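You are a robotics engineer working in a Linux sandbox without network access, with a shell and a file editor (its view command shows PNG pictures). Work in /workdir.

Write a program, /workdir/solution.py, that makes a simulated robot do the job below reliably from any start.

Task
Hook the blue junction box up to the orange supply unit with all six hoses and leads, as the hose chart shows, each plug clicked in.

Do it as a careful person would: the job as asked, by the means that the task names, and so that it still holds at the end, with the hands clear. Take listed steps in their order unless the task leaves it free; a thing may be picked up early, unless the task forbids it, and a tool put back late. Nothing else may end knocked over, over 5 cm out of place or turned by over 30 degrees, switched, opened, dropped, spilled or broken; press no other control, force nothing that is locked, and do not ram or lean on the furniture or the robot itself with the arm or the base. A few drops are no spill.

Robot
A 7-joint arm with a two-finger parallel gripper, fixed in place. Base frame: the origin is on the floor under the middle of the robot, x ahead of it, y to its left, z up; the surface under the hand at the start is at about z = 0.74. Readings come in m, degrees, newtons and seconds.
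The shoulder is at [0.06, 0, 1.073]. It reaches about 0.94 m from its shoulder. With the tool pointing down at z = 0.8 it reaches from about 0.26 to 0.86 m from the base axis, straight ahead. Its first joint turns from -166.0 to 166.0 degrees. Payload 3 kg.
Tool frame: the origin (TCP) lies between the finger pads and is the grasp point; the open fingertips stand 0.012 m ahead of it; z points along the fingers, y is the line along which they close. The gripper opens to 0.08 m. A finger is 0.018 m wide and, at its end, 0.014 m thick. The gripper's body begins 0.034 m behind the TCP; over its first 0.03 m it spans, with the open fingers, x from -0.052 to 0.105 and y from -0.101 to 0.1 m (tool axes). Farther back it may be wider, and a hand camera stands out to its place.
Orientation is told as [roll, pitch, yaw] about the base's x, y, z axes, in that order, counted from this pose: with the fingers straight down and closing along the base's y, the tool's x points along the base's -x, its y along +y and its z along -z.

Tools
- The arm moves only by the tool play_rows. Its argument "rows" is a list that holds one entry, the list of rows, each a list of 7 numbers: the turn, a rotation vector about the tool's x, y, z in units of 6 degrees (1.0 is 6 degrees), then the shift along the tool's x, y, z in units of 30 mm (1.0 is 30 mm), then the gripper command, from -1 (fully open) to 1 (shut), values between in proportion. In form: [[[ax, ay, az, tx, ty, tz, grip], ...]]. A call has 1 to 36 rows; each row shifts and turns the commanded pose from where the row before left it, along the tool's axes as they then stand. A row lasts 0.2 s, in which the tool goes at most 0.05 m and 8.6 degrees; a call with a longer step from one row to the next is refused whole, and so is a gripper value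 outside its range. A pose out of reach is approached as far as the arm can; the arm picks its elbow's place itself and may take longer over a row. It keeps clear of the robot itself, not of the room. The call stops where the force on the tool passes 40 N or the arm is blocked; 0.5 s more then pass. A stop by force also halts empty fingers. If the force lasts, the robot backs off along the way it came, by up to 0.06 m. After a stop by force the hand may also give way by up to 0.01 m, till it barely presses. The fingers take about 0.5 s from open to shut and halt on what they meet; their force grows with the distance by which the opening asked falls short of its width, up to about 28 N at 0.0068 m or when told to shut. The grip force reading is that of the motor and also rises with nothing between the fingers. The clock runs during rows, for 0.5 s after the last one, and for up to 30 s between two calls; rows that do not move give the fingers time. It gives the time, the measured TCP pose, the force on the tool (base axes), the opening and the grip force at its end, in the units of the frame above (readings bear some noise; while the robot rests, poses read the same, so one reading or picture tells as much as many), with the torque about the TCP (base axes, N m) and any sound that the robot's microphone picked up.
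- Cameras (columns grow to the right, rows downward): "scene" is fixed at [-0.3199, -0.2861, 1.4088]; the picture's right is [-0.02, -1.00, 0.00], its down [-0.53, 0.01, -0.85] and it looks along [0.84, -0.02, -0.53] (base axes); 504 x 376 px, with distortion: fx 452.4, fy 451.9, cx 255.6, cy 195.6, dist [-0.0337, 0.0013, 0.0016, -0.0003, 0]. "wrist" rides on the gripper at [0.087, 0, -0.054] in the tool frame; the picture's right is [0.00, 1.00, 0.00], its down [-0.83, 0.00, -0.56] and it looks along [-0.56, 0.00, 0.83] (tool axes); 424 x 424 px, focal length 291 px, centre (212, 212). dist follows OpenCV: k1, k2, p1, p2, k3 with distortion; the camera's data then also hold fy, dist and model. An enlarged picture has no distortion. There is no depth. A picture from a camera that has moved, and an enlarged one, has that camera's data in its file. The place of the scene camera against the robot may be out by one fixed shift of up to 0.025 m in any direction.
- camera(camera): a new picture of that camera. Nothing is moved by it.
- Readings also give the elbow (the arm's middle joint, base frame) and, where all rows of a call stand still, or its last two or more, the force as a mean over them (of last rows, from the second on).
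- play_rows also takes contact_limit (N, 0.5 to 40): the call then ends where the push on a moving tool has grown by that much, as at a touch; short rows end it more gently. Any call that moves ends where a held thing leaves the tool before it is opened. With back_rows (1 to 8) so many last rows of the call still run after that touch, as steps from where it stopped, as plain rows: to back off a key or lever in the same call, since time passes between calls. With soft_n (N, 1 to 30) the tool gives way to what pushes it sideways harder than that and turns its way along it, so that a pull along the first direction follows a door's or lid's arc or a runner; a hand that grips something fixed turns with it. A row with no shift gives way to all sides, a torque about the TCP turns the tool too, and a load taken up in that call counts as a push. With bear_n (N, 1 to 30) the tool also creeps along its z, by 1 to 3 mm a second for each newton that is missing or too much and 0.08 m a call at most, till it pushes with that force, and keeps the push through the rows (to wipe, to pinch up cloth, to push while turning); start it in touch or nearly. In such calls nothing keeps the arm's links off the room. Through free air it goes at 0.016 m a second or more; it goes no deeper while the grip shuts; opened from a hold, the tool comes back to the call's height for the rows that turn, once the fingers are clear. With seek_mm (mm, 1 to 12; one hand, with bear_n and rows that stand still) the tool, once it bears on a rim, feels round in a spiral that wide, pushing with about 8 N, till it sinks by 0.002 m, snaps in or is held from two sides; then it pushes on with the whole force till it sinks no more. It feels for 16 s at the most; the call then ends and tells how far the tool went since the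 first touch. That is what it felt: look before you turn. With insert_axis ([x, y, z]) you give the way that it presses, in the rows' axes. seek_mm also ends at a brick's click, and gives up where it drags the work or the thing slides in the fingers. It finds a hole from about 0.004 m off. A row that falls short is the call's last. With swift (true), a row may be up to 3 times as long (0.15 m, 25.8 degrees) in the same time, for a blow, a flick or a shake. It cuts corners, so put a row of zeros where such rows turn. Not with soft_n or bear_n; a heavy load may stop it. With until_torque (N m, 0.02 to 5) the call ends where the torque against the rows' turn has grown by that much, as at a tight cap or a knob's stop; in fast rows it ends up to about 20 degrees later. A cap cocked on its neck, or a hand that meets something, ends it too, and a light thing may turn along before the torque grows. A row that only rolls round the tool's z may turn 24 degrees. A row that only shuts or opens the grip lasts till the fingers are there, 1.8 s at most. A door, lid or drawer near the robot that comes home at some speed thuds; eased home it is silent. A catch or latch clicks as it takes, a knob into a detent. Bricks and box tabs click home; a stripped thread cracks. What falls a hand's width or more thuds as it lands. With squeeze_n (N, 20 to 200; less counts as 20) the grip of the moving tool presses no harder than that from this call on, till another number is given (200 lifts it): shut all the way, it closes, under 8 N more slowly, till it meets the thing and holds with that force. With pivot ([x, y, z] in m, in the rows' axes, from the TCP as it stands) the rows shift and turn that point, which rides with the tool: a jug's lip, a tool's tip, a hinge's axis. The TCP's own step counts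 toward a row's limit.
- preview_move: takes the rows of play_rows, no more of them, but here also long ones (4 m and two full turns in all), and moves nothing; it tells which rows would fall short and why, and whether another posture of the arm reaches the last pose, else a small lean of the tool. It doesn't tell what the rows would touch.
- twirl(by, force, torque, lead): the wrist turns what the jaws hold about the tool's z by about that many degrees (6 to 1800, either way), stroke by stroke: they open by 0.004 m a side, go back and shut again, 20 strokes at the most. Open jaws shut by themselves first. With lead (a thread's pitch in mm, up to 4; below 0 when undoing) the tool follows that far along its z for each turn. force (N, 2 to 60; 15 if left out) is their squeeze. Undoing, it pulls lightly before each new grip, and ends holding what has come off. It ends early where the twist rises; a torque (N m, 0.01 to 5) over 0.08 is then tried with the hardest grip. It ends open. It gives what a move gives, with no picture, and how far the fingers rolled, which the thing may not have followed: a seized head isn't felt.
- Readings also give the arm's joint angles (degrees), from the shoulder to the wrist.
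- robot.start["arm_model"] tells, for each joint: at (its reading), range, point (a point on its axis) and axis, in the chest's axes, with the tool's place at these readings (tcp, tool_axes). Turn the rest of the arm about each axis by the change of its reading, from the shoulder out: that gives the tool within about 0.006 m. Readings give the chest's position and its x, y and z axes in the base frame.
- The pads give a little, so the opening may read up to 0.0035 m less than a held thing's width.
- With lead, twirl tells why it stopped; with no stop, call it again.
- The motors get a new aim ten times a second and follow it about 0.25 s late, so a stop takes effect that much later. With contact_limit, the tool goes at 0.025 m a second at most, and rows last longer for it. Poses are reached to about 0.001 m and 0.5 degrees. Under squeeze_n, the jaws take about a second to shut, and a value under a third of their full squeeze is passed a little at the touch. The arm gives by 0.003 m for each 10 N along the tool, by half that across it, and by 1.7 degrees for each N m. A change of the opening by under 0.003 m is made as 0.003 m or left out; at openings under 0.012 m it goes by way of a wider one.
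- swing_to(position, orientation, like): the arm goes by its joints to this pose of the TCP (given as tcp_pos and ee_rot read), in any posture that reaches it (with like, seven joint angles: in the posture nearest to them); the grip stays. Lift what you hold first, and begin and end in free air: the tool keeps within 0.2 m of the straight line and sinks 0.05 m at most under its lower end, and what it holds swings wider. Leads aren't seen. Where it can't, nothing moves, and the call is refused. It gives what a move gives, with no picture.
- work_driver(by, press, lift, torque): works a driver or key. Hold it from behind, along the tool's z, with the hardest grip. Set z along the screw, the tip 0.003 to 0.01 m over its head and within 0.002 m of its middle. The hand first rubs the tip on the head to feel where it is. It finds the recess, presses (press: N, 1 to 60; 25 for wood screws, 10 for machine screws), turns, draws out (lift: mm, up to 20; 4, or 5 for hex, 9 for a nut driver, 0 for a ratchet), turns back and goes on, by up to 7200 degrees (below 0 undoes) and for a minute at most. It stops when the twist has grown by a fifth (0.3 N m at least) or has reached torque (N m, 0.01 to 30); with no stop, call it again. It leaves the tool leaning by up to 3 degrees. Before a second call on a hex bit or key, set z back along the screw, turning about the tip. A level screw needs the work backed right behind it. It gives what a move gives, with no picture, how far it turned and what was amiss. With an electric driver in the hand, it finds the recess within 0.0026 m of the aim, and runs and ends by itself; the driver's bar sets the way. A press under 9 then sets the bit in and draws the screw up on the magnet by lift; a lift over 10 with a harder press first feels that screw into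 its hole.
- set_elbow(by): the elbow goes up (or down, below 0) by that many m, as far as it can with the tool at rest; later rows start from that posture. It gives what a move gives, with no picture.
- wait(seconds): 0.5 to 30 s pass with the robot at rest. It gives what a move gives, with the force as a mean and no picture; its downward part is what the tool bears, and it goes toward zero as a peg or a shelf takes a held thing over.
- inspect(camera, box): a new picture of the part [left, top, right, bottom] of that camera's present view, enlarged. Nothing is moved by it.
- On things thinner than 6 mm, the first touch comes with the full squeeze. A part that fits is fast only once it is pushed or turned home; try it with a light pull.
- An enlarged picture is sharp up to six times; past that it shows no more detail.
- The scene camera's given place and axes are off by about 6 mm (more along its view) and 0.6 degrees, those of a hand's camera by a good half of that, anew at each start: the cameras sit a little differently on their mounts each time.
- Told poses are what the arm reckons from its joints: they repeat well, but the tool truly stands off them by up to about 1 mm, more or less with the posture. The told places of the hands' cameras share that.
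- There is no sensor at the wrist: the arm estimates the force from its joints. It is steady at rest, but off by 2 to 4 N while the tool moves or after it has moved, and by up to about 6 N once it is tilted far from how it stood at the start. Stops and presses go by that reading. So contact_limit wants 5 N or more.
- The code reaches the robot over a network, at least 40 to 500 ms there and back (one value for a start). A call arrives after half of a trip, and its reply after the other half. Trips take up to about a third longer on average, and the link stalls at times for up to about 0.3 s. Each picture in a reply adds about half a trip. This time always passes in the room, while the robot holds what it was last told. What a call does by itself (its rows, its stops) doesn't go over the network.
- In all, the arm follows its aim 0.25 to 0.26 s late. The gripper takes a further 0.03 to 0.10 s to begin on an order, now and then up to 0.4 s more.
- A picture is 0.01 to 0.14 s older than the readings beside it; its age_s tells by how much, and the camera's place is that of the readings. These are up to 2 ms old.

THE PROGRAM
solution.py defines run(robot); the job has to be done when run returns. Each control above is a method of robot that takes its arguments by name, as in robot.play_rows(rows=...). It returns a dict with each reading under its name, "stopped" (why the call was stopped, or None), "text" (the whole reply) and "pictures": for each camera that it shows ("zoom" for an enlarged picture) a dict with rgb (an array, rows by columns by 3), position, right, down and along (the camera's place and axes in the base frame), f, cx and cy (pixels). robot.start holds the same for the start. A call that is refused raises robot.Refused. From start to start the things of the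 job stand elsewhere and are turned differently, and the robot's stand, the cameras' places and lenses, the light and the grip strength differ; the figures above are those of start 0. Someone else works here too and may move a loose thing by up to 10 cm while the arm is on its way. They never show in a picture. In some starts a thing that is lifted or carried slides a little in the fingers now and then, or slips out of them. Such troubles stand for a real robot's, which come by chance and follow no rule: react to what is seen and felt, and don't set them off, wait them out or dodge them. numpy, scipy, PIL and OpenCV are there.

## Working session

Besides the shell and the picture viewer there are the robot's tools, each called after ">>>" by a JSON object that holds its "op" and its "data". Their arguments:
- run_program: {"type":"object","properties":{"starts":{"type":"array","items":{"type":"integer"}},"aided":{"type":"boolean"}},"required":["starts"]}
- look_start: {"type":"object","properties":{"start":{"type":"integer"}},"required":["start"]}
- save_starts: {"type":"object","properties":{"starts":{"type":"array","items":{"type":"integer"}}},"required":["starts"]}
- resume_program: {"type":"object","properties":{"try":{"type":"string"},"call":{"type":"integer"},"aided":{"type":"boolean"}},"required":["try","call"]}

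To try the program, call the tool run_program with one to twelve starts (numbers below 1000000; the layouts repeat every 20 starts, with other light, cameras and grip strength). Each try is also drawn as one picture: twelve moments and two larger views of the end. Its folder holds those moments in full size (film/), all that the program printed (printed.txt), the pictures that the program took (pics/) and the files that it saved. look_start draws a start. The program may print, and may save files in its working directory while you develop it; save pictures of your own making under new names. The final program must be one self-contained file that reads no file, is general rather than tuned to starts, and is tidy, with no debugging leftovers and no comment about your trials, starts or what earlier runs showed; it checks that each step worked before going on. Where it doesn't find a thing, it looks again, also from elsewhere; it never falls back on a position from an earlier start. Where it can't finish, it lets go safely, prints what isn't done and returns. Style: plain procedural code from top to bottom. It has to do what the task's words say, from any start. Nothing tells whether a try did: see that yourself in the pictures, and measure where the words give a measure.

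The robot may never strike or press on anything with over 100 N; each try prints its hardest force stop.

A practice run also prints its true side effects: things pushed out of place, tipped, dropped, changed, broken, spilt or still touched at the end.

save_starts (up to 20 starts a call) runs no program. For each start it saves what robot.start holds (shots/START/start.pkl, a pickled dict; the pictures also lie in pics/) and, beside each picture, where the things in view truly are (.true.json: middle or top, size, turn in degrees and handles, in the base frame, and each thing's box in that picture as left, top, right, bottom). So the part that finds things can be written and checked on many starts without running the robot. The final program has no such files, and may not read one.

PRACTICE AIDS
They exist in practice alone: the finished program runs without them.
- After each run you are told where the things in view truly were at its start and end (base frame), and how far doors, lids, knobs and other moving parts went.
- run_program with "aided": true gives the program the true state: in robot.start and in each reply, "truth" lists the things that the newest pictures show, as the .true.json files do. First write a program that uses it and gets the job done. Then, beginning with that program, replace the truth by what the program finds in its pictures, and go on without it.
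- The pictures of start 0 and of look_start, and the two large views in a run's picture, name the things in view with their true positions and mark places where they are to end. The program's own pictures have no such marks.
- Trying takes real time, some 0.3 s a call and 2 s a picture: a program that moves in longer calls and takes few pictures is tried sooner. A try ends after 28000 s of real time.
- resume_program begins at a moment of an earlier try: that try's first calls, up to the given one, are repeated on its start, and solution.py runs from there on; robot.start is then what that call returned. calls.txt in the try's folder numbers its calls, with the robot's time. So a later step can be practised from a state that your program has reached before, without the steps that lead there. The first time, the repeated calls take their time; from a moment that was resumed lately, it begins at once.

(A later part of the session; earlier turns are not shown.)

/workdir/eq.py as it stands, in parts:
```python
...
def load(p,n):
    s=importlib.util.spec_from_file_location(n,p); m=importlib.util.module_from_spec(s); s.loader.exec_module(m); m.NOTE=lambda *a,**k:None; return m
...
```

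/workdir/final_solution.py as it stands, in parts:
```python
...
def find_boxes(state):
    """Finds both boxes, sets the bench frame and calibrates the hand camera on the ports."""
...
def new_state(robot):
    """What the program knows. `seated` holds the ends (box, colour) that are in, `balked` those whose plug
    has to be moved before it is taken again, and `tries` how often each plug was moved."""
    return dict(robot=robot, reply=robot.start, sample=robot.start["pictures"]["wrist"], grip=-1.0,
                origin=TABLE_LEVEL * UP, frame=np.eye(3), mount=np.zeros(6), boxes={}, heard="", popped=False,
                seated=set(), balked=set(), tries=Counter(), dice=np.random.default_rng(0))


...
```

>>> {"op": "run_program", "data": {"starts": [202,203,211,212,214,215,217,219,200,201,204,205]}}

```text
start 202: the program ran to its end; ended at 1608 s after 872 calls; force stops 0; side effects: none; picture: runs/026_start202/film.png
truly, at the start (base frame, m): white air hose middle [0.554, 0.263, 0.744]; white plug middle [0.578, 0.553, 0.748], turned -5.0 degrees; white plug middle [0.53, -0.027, 0.748], turned -5.0 degrees; yellow gas hose middle [0.362, 0.249, 0.744]; yellow plug middle [0.356, 0.54, 0.748], turned 1.0 degrees; yellow plug middle [0.368, -0.042, 0.748], turned 1.0 degrees; green control lead middle [0.613, 0.15, 0.744]; green plug middle [0.604, 0.442, 0.75], turned 1.0 degrees; green plug middle [0.629, -0.142, 0.75], turned 6.0 degrees; blue water hose middle [0.413, 0.218, 0.744]; blue plug middle [0.414, 0.51, 0.748], turned 0.0 degrees; blue plug middle [0.414, -0.073, 0.748], turned 0.0 degrees; red water hose middle [0.641, 0.297, 0.744]; red plug middle [0.629, 0.588, 0.748], turned 0.0 degrees; red plug middle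 [0.656, 0.006, 0.748], turned 2.0 degrees; black welding lead middle [0.465, 0.25, 0.745]
truly, at the end (base frame, m): white air hose middle [0.552, 0.363, 0.777]; white plug middle [0.646, 0.584, 0.795], turned -86.0 degrees; white plug middle [0.646, 0.139, 0.795], turned 90.0 degrees; yellow gas hose middle [0.515, 0.361, 0.77]; yellow plug middle [0.646, 0.529, 0.794], turned -87.0 degrees; yellow plug middle [0.646, 0.195, 0.795], turned 90.0 degrees; green control lead middle [0.549, 0.248, 0.768]; green plug middle [0.642, 0.472, 0.793], turned -80.0 degrees; green plug middle [0.643, 0.027, 0.795], turned 90.0 degrees; blue water hose middle [0.515, 0.25, 0.772]; blue plug middle [0.646, 0.417, 0.794], turned -87.0 degrees; blue plug middle [0.646, 0.083, 0.795], turned 91.0 degrees; red water hose middle [0.552, 0.139, 0.776]; red plug middle [0.646, 0.36, 0.795], turned -88.0 degrees; red plug middle [0.646, -0.084, 0.795], turned 90.0 degrees; black welding lead middle [0.508, 0.138, 0.768]
All six hoses are connected at both ends.

start 203: the program ran to its end; ended at 1795 s after 945 calls; force stops 0; side effects: none; picture: runs/026_start203/film.png
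truly, at the start (base frame, m): white air hose middle [0.641, 0.134, 0.747]; white plug middle [0.674, 0.413, 0.748], turned 4.0 degrees; white plug middle [0.489, -0.098, 0.75], turned -57.0 degrees; yellow gas hose middle [0.433, 0.151, 0.744]; yellow plug middle [0.456, 0.441, 0.748], turned -4.0 degrees; yellow plug middle [0.411, -0.139, 0.748], turned -4.0 degrees; green control lead middle [0.665, 0.016, 0.744]; green plug middle [0.645, 0.307, 0.75], turned 3.0 degrees; green plug middle [0.678, -0.274, 0.75], turned -2.0 degrees; blue water hose middle [0.466, 0.066, 0.744]; blue plug middle [0.466, 0.358, 0.748], turned 0.0 degrees; blue plug middle [0.469, -0.225, 0.748], turned 3.0 degrees; red water hose middle [0.57, -0.013, 0.744]; red plug middle [0.609, 0.276, 0.748], turned -8.0 degrees; red plug middle [0.53, -0.301, 0.748], turned -8.0 degrees; black welding lead middle [0.515, 0.1, 0.745]
truly, at the end (base frame, m): white air hose middle [0.604, 0.214, 0.773]; white plug middle [0.696, 0.434, 0.795], turned -87.0 degrees; white plug middle [0.696, -0.01, 0.795], turned 89.0 degrees; yellow gas hose middle [0.565, 0.211, 0.77]; yellow plug middle [0.696, 0.379, 0.795], turned -88.0 degrees; yellow plug middle [0.696, 0.046, 0.795], turned 89.0 degrees; green control lead middle [0.6, 0.102, 0.774]; green plug middle [0.693, 0.323, 0.795], turned 90.0 degrees; green plug middle [0.693, -0.122, 0.795], turned 89.0 degrees; blue water hose middle [0.565, 0.1, 0.773]; blue plug middle [0.696, 0.267, 0.795], turned -88.0 degrees; blue plug middle [0.696, -0.067, 0.794], turned 93.0 degrees; red water hose middle [0.602, -0.01, 0.777]; red plug middle [0.696, 0.211, 0.795], turned -89.0 degrees; red plug middle [0.697, -0.234, 0.795], turned 90.0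 degrees; black welding lead middle [0.557, -0.014, 0.768]
All six hoses are connected at both ends.

start 211: the program ran to its end; ended at 1101 s after 619 calls; force stops 0; side effects: none; picture: runs/026_start211/film.png
truly, at the start (base frame, m): white air hose middle [0.612, 0.128, 0.744]; white plug middle [0.615, 0.419, 0.748], turned -1.0 degrees; white plug middle [0.609, -0.163, 0.748], turned -1.0 degrees; yellow gas hose middle [0.462, 0.154, 0.744]; yellow plug middle [0.461, 0.445, 0.748], turned 0.0 degrees; yellow plug middle [0.464, -0.137, 0.748], turned 0.0 degrees; green control lead middle [0.725, 0.048, 0.744]; green plug middle [0.712, 0.34, 0.75], turned 3.0 degrees; green plug middle [0.74, -0.243, 0.75], turned 7.0 degrees; blue water hose middle [0.559, 0.244, 0.744]; blue plug middle [0.617, 0.53, 0.748], turned -12.0 degrees; blue plug middle [0.501, -0.041, 0.748], turned -11.0 degrees; red water hose middle [0.692, 0.157, 0.744]; red plug middle [0.703, 0.449, 0.748], turned -2.0 degrees; red plug middle [0.679, -0.134, 0.748], turned -2.0 degrees; black welding lead middle [0.561, 0.094, 0.747]
truly, at the end (base frame, m): white air hose middle [0.652, 0.264, 0.777]; white plug middle [0.746, 0.485, 0.795], turned -86.0 degrees; white plug middle [0.746, 0.04, 0.795], turned 90.0 degrees; yellow gas hose middle [0.615, 0.262, 0.77]; yellow plug middle [0.746, 0.429, 0.795], turned -89.0 degrees; yellow plug middle [0.746, 0.095, 0.795], turned 90.0 degrees; green control lead middle [0.652, 0.15, 0.77]; green plug middle [0.743, 0.373, 0.795], turned -89.0 degrees; green plug middle [0.743, -0.073, 0.795], turned 90.0 degrees; blue water hose middle [0.615, 0.149, 0.772]; blue plug middle [0.746, 0.317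, 0.795], turned -90.0 degrees; blue plug middle [0.746, -0.017, 0.795], turned 91.0 degrees; red water hose middle [0.653, 0.039, 0.775]; red plug middle [0.746, 0.261, 0.795], turned -88.0 degrees; red plug middle [0.747, -0.184, 0.795], turned 90.0 degrees; black welding lead middle [0.608, 0.037, 0.766]
All six hoses are connected at both ends.

start 212: the program ran to its end; ended at 1225 s after 700 calls; force stops 0; side effects: none; picture: runs/026_start212/film.png
truly, at the start (base frame, m): white air hose middle [0.571, 0.213, 0.744]; white plug middle [0.567, 0.504, 0.748], turned 1.0 degrees; white plug middle [0.576, -0.078, 0.748], turned 1.0 degrees; yellow gas hose middle [0.434, 0.246, 0.744]; yellow plug middle [0.434, 0.537, 0.748], turned 0.0 degrees; yellow plug middle [0.434, -0.045, 0.748], turned 0.0 degrees; green control lead middle [0.67, 0.093, 0.744]; green plug middle [0.682, 0.385, 0.75], turned -2.0 degrees; green plug middle [0.657, -0.199, 0.75], turned -2.0 degrees; blue water hose middle [0.469, 0.15, 0.744]; blue plug middle [0.469, 0.442, 0.748], turned 0.0 degrees; blue plug middle [0.469, -0.142, 0.748], turned 0.0 degrees; red water hose middle [0.534, 0.03, 0.744]; red plug middle [0.531, 0.321, 0.748], turned 0.0 degrees; red plug middle [0.523, -0.261, 0.748], turned -3.0 degrees; black welding lead middle [0.515, 0.15, 0.745]
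truly, at the end (base frame, m): white air hose middle [0.602, 0.264, 0.775]; white plug middle [0.696, 0.484, 0.795], turned -88.0 degrees; white plug middle [0.696, 0.04, 0.795], turned 90.0 degrees; yellow gas hose middle [0.566, 0.261, 0.768]; yellow plug middle [0.696, 0.429, 0.795], turned -89.0 degrees; yellow plug middle [0.696, 0.095, 0.795], turned 91.0 degrees; green control lead middle [0.601, 0.15, 0.769]; green plug middle [0.693, 0.373, 0.795], turned -89.0 degrees; green plug middle [0.693, -0.072, 0.794], turned -94.0 degrees; blue water hose middle [0.565, 0.151, 0.771]; blue plug middle [0.696, 0.317, 0.795], turned -87.0 degrees; blue plug middle [0.696, -0.017, 0.795], turned 89.0 degrees; red water hose middle [0.603, 0.039, 0.774]; red plug middle [0.696, 0.26, 0.795], turned -86.0 degrees; red plug middle [0.696, -0.185, 0.795], turned 90.0 degrees; black welding lead middle [0.558, 0.037, 0.765]
All six hoses are connected at both ends.

start 214: the program ran to its end; ended at 1278 s after 667 calls; force stops 1, the hardest at 40 N; side effects: none; picture: runs/026_start214/film.png
truly, at the start (base frame, m): white air hose middle [0.563, 0.2, 0.744]; white plug middle [0.563, 0.491, 0.748], turned 0.0 degrees; white plug middle [0.563, -0.091, 0.748], turned 0.0 degrees; yellow gas hose middle [0.421, 0.093, 0.744]; yellow plug middle [0.408, 0.383, 0.748], turned 2.0 degrees; yellow plug middle [0.433, -0.198, 0.748], turned 2.0 degrees; green control lead middle [0.664, 0.186, 0.744]; green plug middle [0.661, 0.479, 0.75], turned 0.0 degrees; green plug middle [0.666, -0.105, 0.75], turned 0.0 degrees; blue water hose middle [0.468, 0.2, 0.744]; blue plug middle [0.469, 0.492, 0.748], turned 0.0 degrees; blue plug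 middle [0.469, -0.091, 0.748], turned 0.0 degrees; red water hose middle [0.612, 0.144, 0.744]; red plug middle [0.604, 0.436, 0.748], turned 2.0 degrees; red plug middle [0.619, -0.147, 0.748], turned 2.0 degrees; black welding lead middle [0.515, 0.2, 0.745]
truly, at the end (base frame, m): white air hose middle [0.601, 0.314, 0.776]; white plug middle [0.696, 0.535, 0.795], turned -88.0 degrees; white plug middle [0.696, 0.09, 0.795], turned 91.0 degrees; yellow gas hose middle [0.566, 0.311, 0.769]; yellow plug middle [0.696, 0.479, 0.795], turned -89.0 degrees; yellow plug middle [0.696, 0.145, 0.795], turned 89.0 degrees; green control lead middle [0.601, 0.198, 0.769]; green plug middle [0.693, 0.423, 0.795], turned -88.0 degrees; green plug middle [0.693, -0.022, 0.794], turned 92.0 degrees; blue water hose middle [0.566, 0.2, 0.771]; blue plug middle [0.696, 0.367, 0.795], turned -89.0 degrees; blue plug middle [0.696, 0.034, 0.795], turned 90.0 degrees; red water hose middle [0.602, 0.089, 0.774]; red plug middle [0.696, 0.31, 0.795], turned -86.0 degrees; red plug middle [0.696, -0.134, 0.795], turned 90.0 degrees; black welding lead middle [0.558, 0.088, 0.766]
All six hoses are connected at both ends.

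start 215: the program ran to its end; ended at 1171 s after 685 calls; force stops 0; side effects: none; picture: runs/026_start215/film.png
truly, at the start (base frame, m): white air hose middle [0.513, 0.099, 0.744]; white plug middle [0.524, 0.39, 0.748], turned -2.0 degrees; white plug middle [0.501, -0.192, 0.748], turned -2.0 degrees; yellow gas hose middle [0.37, 0.142, 0.744]; yellow plug middle [0.37, 0.433, 0.748], turned -1.0 degrees; yellow plug middle [0.373, -0.149, 0.748], turned 0.0 degrees; green control lead middle [0.614, 0.082, 0.744]; green plug middle [0.618, 0.374, 0.75], turned -3.0 degrees; green plug middle [0.607, -0.209, 0.75], turned -4.0 degrees; blue water hose middle [0.407, 0.185, 0.746]; blue plug middle [0.437, 0.465, 0.748], turned -19.0 degrees; blue plug middle [0.507, -0.073, 0.761], turned 43.0 degrees; red water hose middle [0.581, 0.011, 0.745]; red plug middle [0.645, 0.295, 0.749], turned -7.0 degrees; red plug middle [0.527, -0.275, 0.748], turned -7.0 degrees; black welding lead middle [0.5, -0.045, 0.747]
truly, at the end (base frame, m): white air hose middle [0.551, 0.214, 0.777]; white plug middle [0.646, 0.434, 0.795], turned -87.0 degrees; white plug middle [0.646, -0.01, 0.795], turned 89.0 degrees; yellow gas hose middle [0.515, 0.211, 0.771]; yellow plug middle [0.646, 0.379, 0.795], turned -89.0 degrees; yellow plug middle [0.646, 0.045, 0.795], turned 89.0 degrees; green control lead middle [0.548, 0.099, 0.769]; green plug middle [0.643, 0.322, 0.795], turned -85.0 degrees; green plug middle [0.643, -0.122, 0.795], turned 90.0 degrees; blue water hose middle [0.515, 0.1, 0.773]; blue plug middle [0.646, 0.267, 0.795], turned -90.0 degrees; blue plug middle [0.646, -0.067, 0.795], turned 90.0 degrees; red water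 hose middle [0.552, -0.01, 0.776]; red plug middle [0.646, 0.21, 0.795], turned -88.0 degrees; red plug middle [0.646, -0.234, 0.795], turned 90.0 degrees; black welding lead middle [0.508, -0.012, 0.767]
All six hoses are connected at both ends.

start 217: the program ran to its end; ended at 1090 s after 613 calls; force stops 0; side effects: none; picture: runs/026_start217/film.png
truly, at the start (base frame, m): white air hose middle [0.613, 0.1, 0.744]; white plug middle [0.613, 0.391, 0.748], turned 0.0 degrees; white plug middle [0.613, -0.191, 0.748], turned 0.0 degrees; yellow gas hose middle [0.466, 0.069, 0.744]; yellow plug middle [0.459, 0.36, 0.748], turned 2.0 degrees; yellow plug middle [0.474, -0.222, 0.748], turned 2.0 degrees; green control lead middle [0.715, 0.132, 0.744]; green plug middle [0.715, 0.424, 0.75], turned 0.0 degrees; green plug middle [0.714, -0.16, 0.75], turned 0.0 degrees; blue water hose middle [0.518, 0.092, 0.744]; blue plug middle [0.517, 0.384, 0.748], turned 0.0 degrees; blue plug middle [0.519, -0.199, 0.748], turned 0.0 degrees; red water hose middle [0.668, 0.055, 0.744]; red plug middle [0.669, 0.346, 0.748], turned 0.0 degrees; red plug middle [0.665, -0.237, 0.748], turned 0.0 degrees; black welding lead middle [0.565, 0.1, 0.745]
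truly, at the end (base frame, m): white air hose middle [0.654, 0.213, 0.774]; white plug middle [0.746, 0.435, 0.795], turned -88.0 degrees; white plug middle [0.746, -0.01, 0.795], turned 90.0 degrees; yellow gas hose middle [0.615, 0.211, 0.772]; yellow plug middle [0.746, 0.379, 0.795], turned -88.0 degrees; yellow plug middle [0.746, 0.045, 0.795], turned 90.0 degrees; green control lead middle [0.653, 0.1, 0.777]; green plug middle [0.743, 0.322, 0.795], turned 94.0 degrees; green plug middle [0.743, -0.122, 0.795], turned 88.0 degrees; blue water hose middle [0.615, 0.1, 0.775]; blue plug middle [0.746, 0.267, 0.795], turned -89.0 degrees; blue plug middle [0.747, -0.067, 0.795], turned 91.0 degrees; red water hose middle [0.651, -0.011, 0.778]; red plug middle [0.746, 0.211, 0.795], turned -88.0 degrees; red plug middle [0.747, -0.234, 0.795], turned 90.0 degrees; black welding lead middle [0.607, -0.013, 0.77]
All six hoses are connected at both ends.

start 219: the program ran to its end; ended at 1198 s after 671 calls; force stops 0; side effects: none; picture: runs/026_start219/film.png
truly, at the start (base frame, m): white air hose middle [0.563, 0.2, 0.744]; white plug middle [0.563, 0.491, 0.748], turned 0.0 degrees; white plug middle [0.563, -0.091, 0.748], turned 0.0 degrees; yellow gas hose middle [0.423, 0.163, 0.744]; yellow plug middle [0.44, 0.454, 0.748], turned -3.0 degrees; yellow plug middle [0.406, -0.127, 0.748], turned -3.0 degrees; green control lead middle [0.669, 0.155, 0.744]; green plug middle [0.681, 0.447, 0.75], turned -2.0 degrees; green plug middle [0.656, -0.136, 0.75], turned -2.0 degrees; blue water hose middle [0.469, 0.246, 0.744]; blue plug middle [0.471, 0.538, 0.748], turned 0.0 degrees; blue plug middle [0.469, -0.045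, 0.748], turned 0.0 degrees; red water hose middle [0.618, 0.251, 0.744]; red plug middle [0.63, 0.542, 0.748], turned -2.0 degrees; red plug middle [0.606, -0.04, 0.748], turned -2.0 degrees; black welding lead middle [0.515, 0.2, 0.745]
truly, at the end (base frame, m): white air hose middle [0.602, 0.313, 0.773]; white plug middle [0.696, 0.534, 0.795], turned -87.0 degrees; white plug middle [0.696, 0.09, 0.795], turned 89.0 degrees; yellow gas hose middle [0.565, 0.313, 0.77]; yellow plug middle [0.696, 0.479, 0.795], turned -87.0 degrees; yellow plug middle [0.696, 0.145, 0.795], turned 89.0 degrees; green control lead middle [0.599, 0.198, 0.771]; green plug middle [0.693, 0.422, 0.795], turned -88.0 degrees; green plug middle [0.693, -0.022, 0.795], turned -91.0 degrees; blue water hose middle [0.565, 0.2, 0.773]; blue plug middle [0.696, 0.367, 0.795], turned -90.0 degrees; blue plug middle [0.696, 0.034, 0.795], turned 90.0 degrees; red water hose middle [0.602, 0.089, 0.777]; red plug middle [0.696, 0.311, 0.795], turned -88.0 degrees; red plug middle [0.697, -0.134, 0.795], turned 90.0 degrees; black welding lead middle [0.557, 0.087, 0.766]
All six hoses are connected at both ends.

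start 200: the program ran to its end; ended at 1576 s after 757 calls; force stops 0; side effects: none; picture: runs/026_start200/film.png
truly, at the start (base frame, m): white air hose middle [0.481, -0.281, 0.744]; white plug middle [0.655, -0.047, 0.748], turned -37.0 degrees; white plug middle [0.308, -0.515, 0.748], turned -37.0 degrees; yellow gas hose middle [0.477, -0.045, 0.744]; yellow plug middle [0.689, 0.155, 0.748], turned -46.0 degrees; yellow plug middle [0.267, -0.246, 0.748], turned -46.0 degrees; green control lead middle [0.596, -0.318, 0.746]; green plug middle [0.795, -0.107, 0.756], turned -32.0 degrees; green plug middle [0.386, -0.52, 0.75], turned -45.0 degrees; blue water hose middle [0.473, -0.119, 0.744]; blue plug middle [0.679, 0.087, 0.748], turned -45.0 degrees; blue plug middle [0.267, -0.326, 0.748], turned -45.0 degrees; red water hose middle [0.651, -0.217, 0.744]; red plug middle [0.883, -0.04, 0.748], turned -56.0 degrees; red plug middle [0.42, -0.396, 0.748], turned -52.0 degrees; black welding lead middle [0.506, -0.152, 0.745]
truly, at the end (base frame, m): white air hose middle [0.648, -0.134, 0.776]; white plug middle [0.87, -0.044, 0.795], turned -133.0 degrees; white plug middle [0.555, -0.358, 0.795], turned 45.0 degrees; yellow gas hose middle [0.619, -0.109, 0.772]; yellow plug middle [0.831, -0.083, 0.795], turned -134.0 degrees; yellow plug middle [0.595, -0.319, 0.795], turned 45.0 degrees; green control lead middle [0.566, -0.214, 0.771]; green plug middle [0.789, -0.121, 0.795], turned -134.0 degrees; green plug middle [0.474, -0.436, 0.795], turned 45.0 degrees; blue water hose middle [0.542, -0.186, 0.775]; blue plug middle [0.752, -0.162, 0.795], turned -134.0 degrees; blue plug middle [0.516, -0.398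, 0.795], turned 44.0 degrees; red water hose middle [0.487, -0.292, 0.775]; red plug middle [0.712, -0.202, 0.795], turned -134.0 degrees; red plug middle [0.397, -0.517, 0.795], turned -137.0 degrees; black welding lead middle [0.456, -0.261, 0.77]
All six hoses are connected at both ends.

start 201: the program ran to its end; ended at 1196 s after 664 calls; force stops 1, the hardest at 40 N; side effects: none; picture: runs/026_start201/film.png
truly, at the start (base frame, m): white air hose middle [0.53, 0.197, 0.744]; white plug middle [0.533, 0.488, 0.748], turned -1.0 degrees; white plug middle [0.527, -0.094, 0.748], turned -1.0 degrees; yellow gas hose middle [0.364, 0.263, 0.744]; yellow plug middle [0.375, 0.554, 0.748], turned -2.0 degrees; yellow plug middle [0.354, -0.028, 0.748], turned -2.0 degrees; green control lead middle [0.606, 0.221, 0.746]; green plug middle [0.615, 0.512, 0.75], turned 0.0 degrees; green plug middle [0.615, -0.07, 0.751], turned 1.0 degrees; blue water hose middle [0.418, 0.2, 0.744]; blue plug middle [0.419, 0.492, 0.748], turned 0.0 degrees; blue plug middle [0.419, -0.091, 0.748], turned 0.0 degrees; red water hose middle [0.63, 0.089, 0.744]; red plug middle [0.632, 0.378, 0.748], turned 6.0 degrees; red plug middle [0.621, -0.201, 0.748], turned 0.0 degrees; black welding lead middle [0.465, 0.2, 0.745]
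truly, at the end (base frame, m): white air hose middle [0.554, 0.313, 0.773]; white plug middle [0.646, 0.534, 0.795], turned -86.0 degrees; white plug middle [0.646, 0.09, 0.795], turned 90.0 degrees; yellow gas hose middle [0.515, 0.31, 0.769]; yellow plug middle [0.645, 0.479, 0.795], turned -88.0 degrees; yellow plug middle [0.646, 0.145, 0.795], turned 89.0 degrees; green control lead middle [0.549, 0.203, 0.777]; green plug middle [0.643, 0.423, 0.795], turned 91.0 degrees; green plug middle [0.643, -0.021, 0.795], turned 87.0 degrees; blue water hose middle [0.515, 0.2, 0.772]; blue plug middle [0.646, 0.367, 0.795], turned -89.0 degrees; blue plug middle [0.646, 0.033, 0.795], turned 89.0 degrees; red water hose middle [0.554, 0.091, 0.772]; red plug middle [0.646, 0.311, 0.795], turned -88.0 degrees; red plug middle [0.646, -0.134, 0.795], turned 90.0 degrees; black welding lead middle [0.508, 0.088, 0.767]
All six hoses are connected at both ends.

start 204: the program ran to its end; ended at 1495 s after 789 calls; force stops 1, the hardest at 40 N; side effects: none; picture: runs/026_start204/film.png
truly, at the start (base frame, m): white air hose middle [0.527, -0.293, 0.744]; white plug middle [0.732, -0.087, 0.748], turned -46.0 degrees; white plug middle [0.324, -0.502, 0.748], turned -44.0 degrees; yellow gas hose middle [0.335, -0.252, 0.744]; yellow plug middle [0.542, -0.048, 0.748], turned -45.0 degrees; yellow plug middle [0.128, -0.457, 0.748], turned -45.0 degrees; green control lead middle [0.529, -0.442, 0.745]; green plug middle [0.74, -0.241, 0.75], turned -52.0 degrees; green plug middle [0.327, -0.653, 0.75], turned -47.0 degrees; blue water hose middle [0.562, -0.193, 0.744]; blue plug middle [0.787, -0.01, 0.748], turned -42.0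 degrees; blue plug middle [0.317, -0.348, 0.748], turned -57.0 degrees; red water hose middle [0.451, -0.414, 0.744]; red plug middle [0.664, -0.214, 0.748], turned -47.0 degrees; red plug middle [0.238, -0.612, 0.748], turned -47.0 degrees; black welding lead middle [0.472, -0.26, 0.747]
truly, at the end (base frame, m): white air hose middle [0.613, -0.24, 0.777]; white plug middle [0.834, -0.15, 0.795], turned 45.0 degrees; white plug middle [0.52, -0.464, 0.795], turned 44.0 degrees; yellow gas hose middle [0.583, -0.215, 0.77]; yellow plug middle [0.795, -0.189, 0.795], turned -132.0 degrees; yellow plug middle [0.559, -0.425, 0.795], turned 45.0 degrees; green control lead middle [0.531, -0.319, 0.767]; green plug middle [0.753, -0.226, 0.795], turned -134.0 degrees; green plug middle [0.439, -0.541, 0.794], turned -142.0 degrees; blue water hose middle [0.505, -0.294, 0.773]; blue plug middle [0.717, -0.268, 0.795], turned -135.0 degrees; blue plug middle [0.481, -0.504, 0.795], turned 46.0 degrees; red water hose middle [0.453, -0.398, 0.774]; red plug middle [0.676, -0.308, 0.795], turned -132.0 degrees; red plug middle [0.362, -0.623, 0.795], turned 45.0 degrees; black welding lead middle [0.421, -0.368, 0.767]
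All six hoses are connected at both ends.

start 205: the program ran to its end; ended at 1964 s after 1037 calls; force stops 1, the hardest at 40 N; side effects: none; picture: runs/026_start205/film.png
truly, at the start (base frame, m): white air hose middle [0.569, 0.039, 0.744]; white plug middle [0.607, 0.325, 0.748], turned 0.0 degrees; white plug middle [0.528, -0.247, 0.748], turned 1.0 degrees; yellow gas hose middle [0.471, 0.167, 0.744]; yellow plug middle [0.466, 0.458, 0.748], turned 1.0 degrees; yellow plug middle [0.476, -0.124, 0.748], turned 1.0 degrees; green control lead middle [0.72, 0.19, 0.744]; green plug middle [0.704, 0.482, 0.75], turned 3.0 degrees; green plug middle [0.735, -0.101, 0.75], turned 3.0 degrees; blue water hose middle [0.557, 0.027, 0.745]; blue plug middle [0.518, 0.315, 0.748], turned 8.0 degrees; blue plug middle [0.6, -0.261, 0.748], turned 9.0 degrees; red water hose middle [0.657, 0.129, 0.744]; red plug middle [0.659, 0.42, 0.748], turned -1.0 degrees; red plug middle [0.653, -0.163, 0.748], turned -1.0 degrees; black welding lead middle [0.552, 0.15, 0.748]
truly, at the end (base frame, m): white air hose middle [0.653, 0.263, 0.778]; white plug middle [0.746, 0.484, 0.795], turned -88.0 degrees; white plug middle [0.746, 0.04, 0.795], turned 90.0 degrees; yellow gas hose middle [0.615, 0.264, 0.77]; yellow plug middle [0.746, 0.429, 0.795], turned -89.0 degrees; yellow plug middle [0.746, 0.095, 0.795], turned 91.0 degrees; green control lead middle [0.65, 0.15, 0.77]; green plug middle [0.743, 0.373, 0.795], turned -88.0 degrees; green plug middle [0.743, -0.072, 0.795], turned 90.0 degrees; blue water hose middle [0.615, 0.151, 0.773]; blue plug middle [0.746, 0.317, 0.795], turned -89.0 degrees; blue plug middle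 [0.746, -0.017, 0.795], turned 91.0 degrees; red water hose middle [0.651, 0.039, 0.776]; red plug middle [0.746, 0.26, 0.794], turned -86.0 degrees; red plug middle [0.746, -0.184, 0.795], turned 90.0 degrees; black welding lead middle [0.604, 0.036, 0.767]
All six hoses are connected at both ends.
```

```bash
cd /workdir; ls runs/026_start202; ls runs/026_start202/pics | tail -5; ls runs/026_start202/pics | wc -l; head -5 runs/026_start202/calls.txt | cut -c1-250; tail -4 runs/026_start202/calls.txt | cut -c1-250; cat runs/026_*/calls.txt | sed -E 's/[-0-9.]+/N/g' | cut -c1-130 | sort | uniq -c | sort -rn | head -20
```

```text
calls.txt
film
film.png
pics
printed.txt
solution.py
928_zoom.png
929_zoom.json
929_zoom.png
930_zoom.json
930_zoom.png
506
1 1.8 s play_rows
2 1.9 s camera
3 4.7 s play_rows
4 4.8 s camera
5 7.2 s play_rows
869 1602.7 s inspect
870 1602.9 s inspect
871 1604.5 s play_rows
872 1608.3 s swing_to
   6390 N N s play_rows
   1844 N N s camera
    762 N N s inspect
     23 N N s swing_to
```

View /workdir/runs/026_start202/film.png

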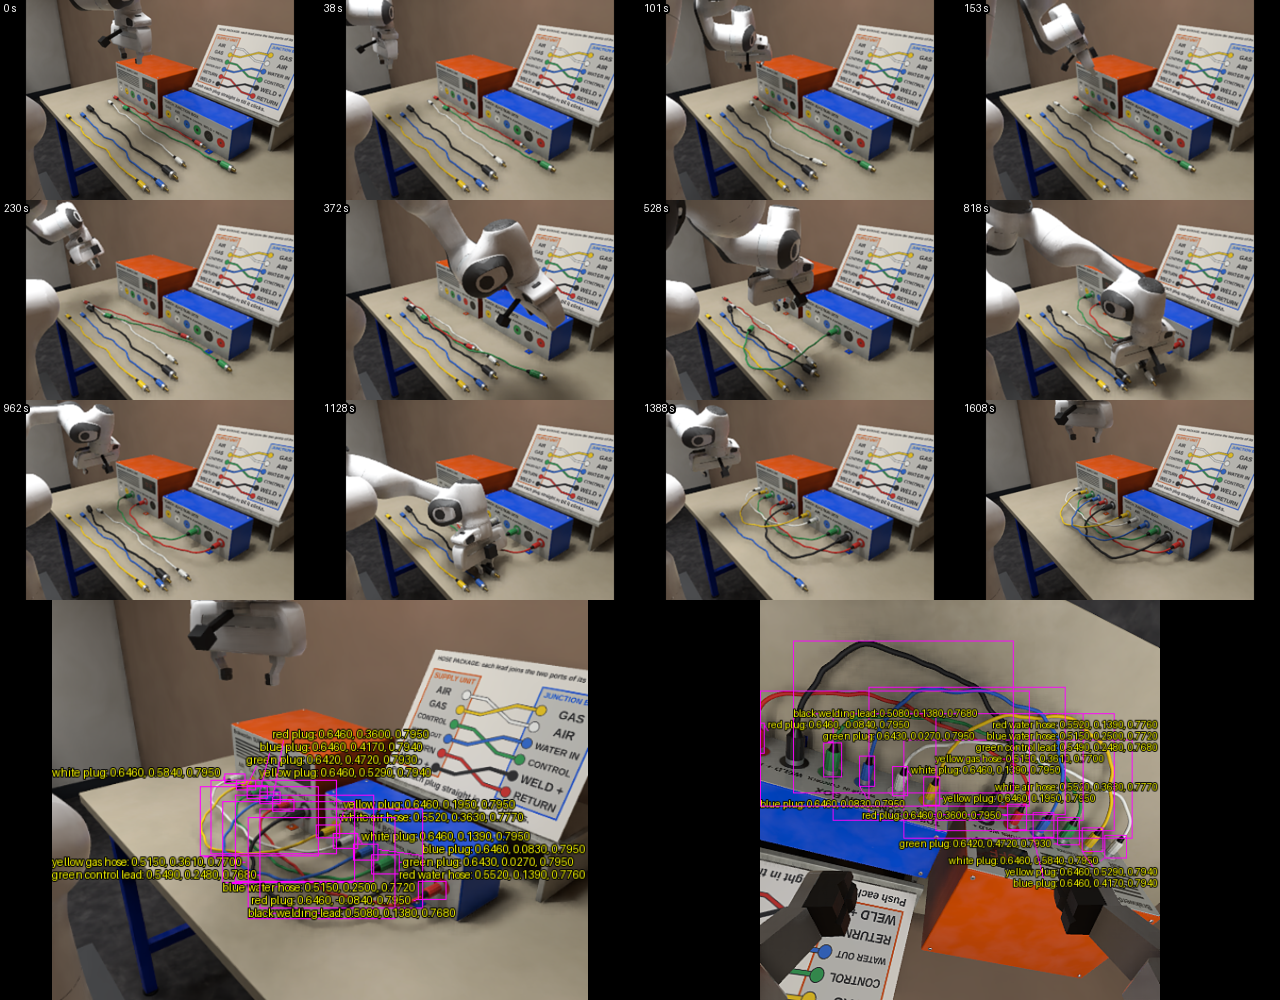

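```bash
cd /workdir && cat > endz.py <<'EOF'
import sys,glob,re,cv2,numpy as np
cols=[]
for r in sorted(glob.glob(f'runs/{sys.argv[1]}_start*')):
    z=sorted(glob.glob(r+'/pics/*_zoom.png'),key=lambda p:int(re.search(r'/(\d+)_zoom',p)[1]))[-24:]
    calls=[l.split()[-1] for l in open(r+'/calls.txt')]
    tail=''.join(c[0] for c in calls[-40:])
    ims=[cv2.resize(cv2.imread(z[k])[40:-40,40:-40],(200,200),interpolation=cv2.INTER_AREA) for k in (6+3,18+3,6+0)]
    ims=[np.clip(255*(i/255.)**0.65,0,255).astype(np.uint8) for i in ims]
    cv2.putText(ims[0],r[-3:],(3,20),0,0.7,(0,255,255),2); cols.append(np.vstack(ims)); print(r,tail)
while len(cols)%6: cols.append(cols[0]*0)
cv2.imwrite('v/m.png',np.vstack([np.hstack(cols[i:i+6]) for i in range(0,len(cols),6)]))
EOF
python3 endz.py 026
```

```text
runs/026_start200 pppppppiiiiiipiiiiiipppspiiiiiipiiiiiips
runs/026_start201 ppppppppppiiiiiipiiiiiippiiiiiipiiiiiips
runs/026_start202 ppppppppppiiiiiipiiiiiippiiiiiipiiiiiips
runs/026_start203 ppppppppppiiiiiipiiiiiippiiiiiipiiiiiips
runs/026_start204 ppppppppppiiiiiipiiiiiippiiiiiipiiiiiips
runs/026_start205 ppppppppppiiiiiipiiiiiippiiiiiipiiiiiips
runs/026_start211 ppppppppppiiiiiipiiiiiippiiiiiipiiiiiips
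runs/026_start212 ppppppppppiiiiiipiiiiiippiiiiiipiiiiiips
runs/026_start214 iiiiiipiiiiiippppppppppppiiiiiipiiiiiips
runs/026_start215 ppppppppppiiiiiipiiiiiippiiiiiipiiiiiips
runs/026_start217 ppppppppppiiiiiipiiiiiippiiiiiipiiiiiips
runs/026_start219 ppppppppppiiiiiipiiiiiippiiiiiipiiiiiips
```

View /workdir/v/m.png

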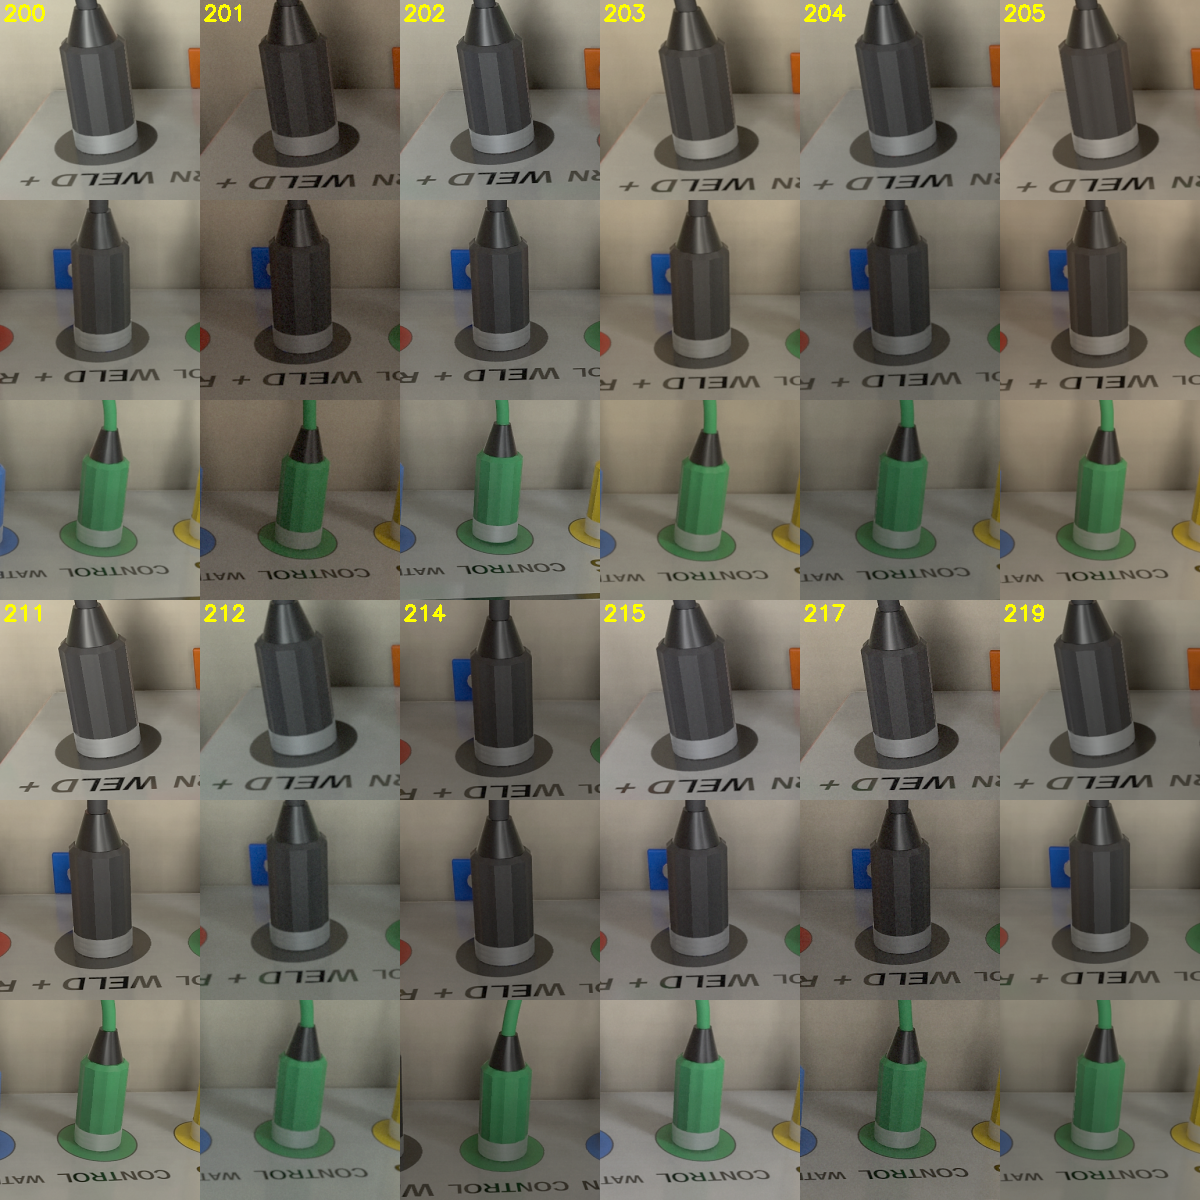

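```bash
cd /workdir && python3 - <<'EOF'
import glob,re,cv2,numpy as np
def Z(r): return sorted(glob.glob(f'runs/{r}/pics/*_zoom.png'),key=lambda p:int(re.search(r'/(\d+)_zoom',p)[1]))
def I(p):
    i=cv2.resize(cv2.imread(p),(400,400),interpolation=cv2.INTER_AREA); return np.clip(255*(i/255.)**0.65,0,255).astype(np.uint8)
a=Z('026_start202')[-24:]; b=Z('026_start214')[-36:]; c=Z('026_start211')[-24:]
cv2.imwrite('v/m.png',np.vstack([np.hstack([I(a[0]),I(a[6]),I(b[3])]),np.hstack([I(c[0]),I(c[6]),I(b[9])])]))
EOF
```

```text
(no output)
```

View /workdir/v/m.png

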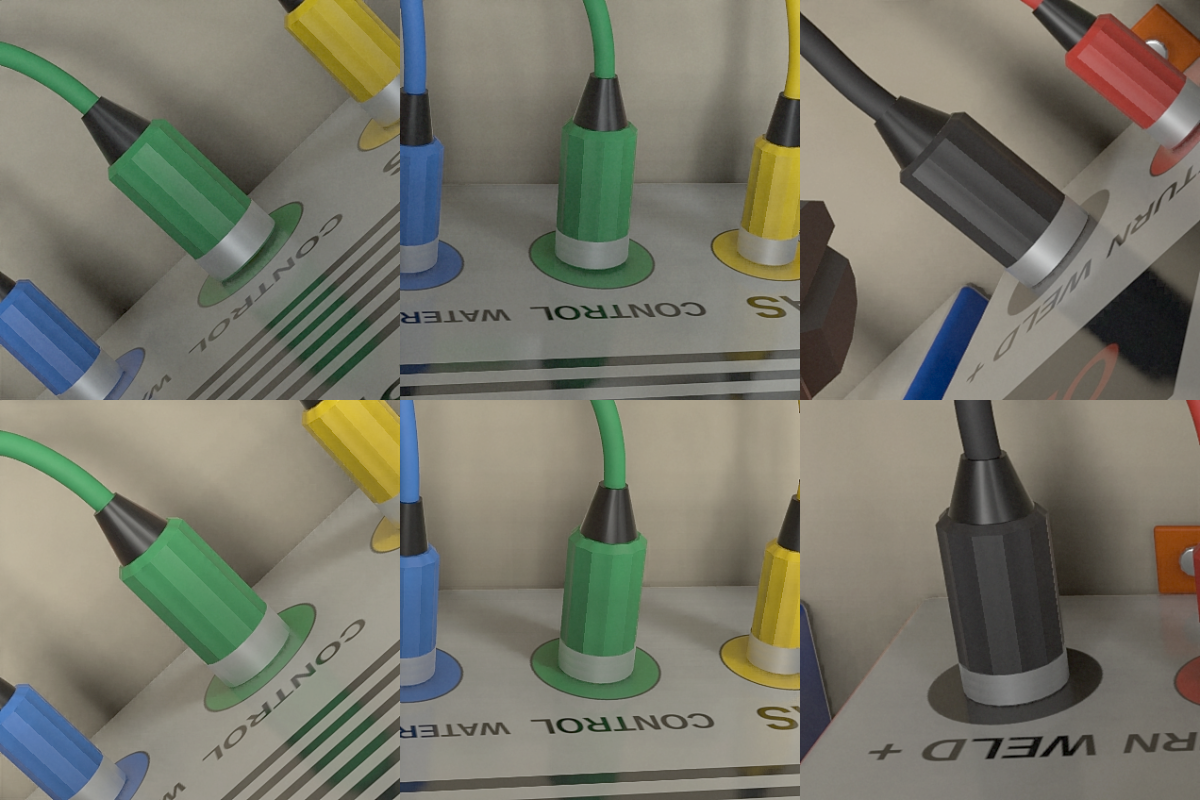

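```bash
cd /workdir && cat runs/026_start202/pics/930_zoom.json; echo; ls runs/026_start202/pics | sort -n | head -30 | tr '\n' ' '; cat > rp.py <<'EOF'
import glob,re,json,sys,cv2,numpy as np,importlib.util
s=importlib.util.spec_from_file_location('S','final_solution.py'); S=importlib.util.module_from_spec(s); s.loader.exec_module(S)
np.set_printoptions(precision=2,suppress=True,linewidth=200)
def files(r,kind): return sorted(glob.glob(f'{r}/pics/*_{kind}.png'),key=lambda p:int(re.search(r'/(\d+)_[a-z]+\.png',p)[1]))
def pic(p):
    j=json.load(open(p[:-4]+'.json')); j=j.get('camera',j) if isinstance(j.get('camera'),dict) else j
    j['rgb']=cv2.imread(p)[:,:,::-1].copy(); return j
def calib(r):
    w=iter(files(r,'wrist')); first=pic(next(w))
    class R: start=dict(pictures=dict(scene=pic(files(r,'scene')[0]),wrist=first))
    S.picture_from=lambda st,pose: pic(next(w))
    st=S.new_state(R); assert S.find_boxes(st); return st
EOF
python3 -c "
from rp import *
print(pic(files('runs/026_start202','wrist')[1]).keys())"
```

```text
{"position": [0.506, -0.0033, 1.0751], "right": [-0.0791, 0.9821, 0.1713], "down": [0.9073, -0.0002, 0.4205], "along": [0.4129, 0.1887, -0.891], "f": 1187.5, "cx": -232.4, "cy": 195.7, "age_s": 0.023}
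000_scene.json 000_scene.png 000_wrist.json 000_wrist.png 002_wrist.json 002_wrist.png 004_wrist.json 004_wrist.png 007_wrist.json 007_wrist.png 009_wrist.json 009_wrist.png 012_wrist.json 012_wrist.png 014_wrist.json 014_wrist.png 017_wrist.json 017_wrist.png 019_wrist.json 019_wrist.png 024_wrist.json 024_wrist.png 026_wrist.json 026_wrist.png 029_wrist.json 029_wrist.png 031_wrist.json 031_wrist.png 033_wrist.json 033_wrist.png dict_keys(['position', 'right', 'down', 'along', 'f', 'cx', 'cy', 'age_s', 'rgb'])
```

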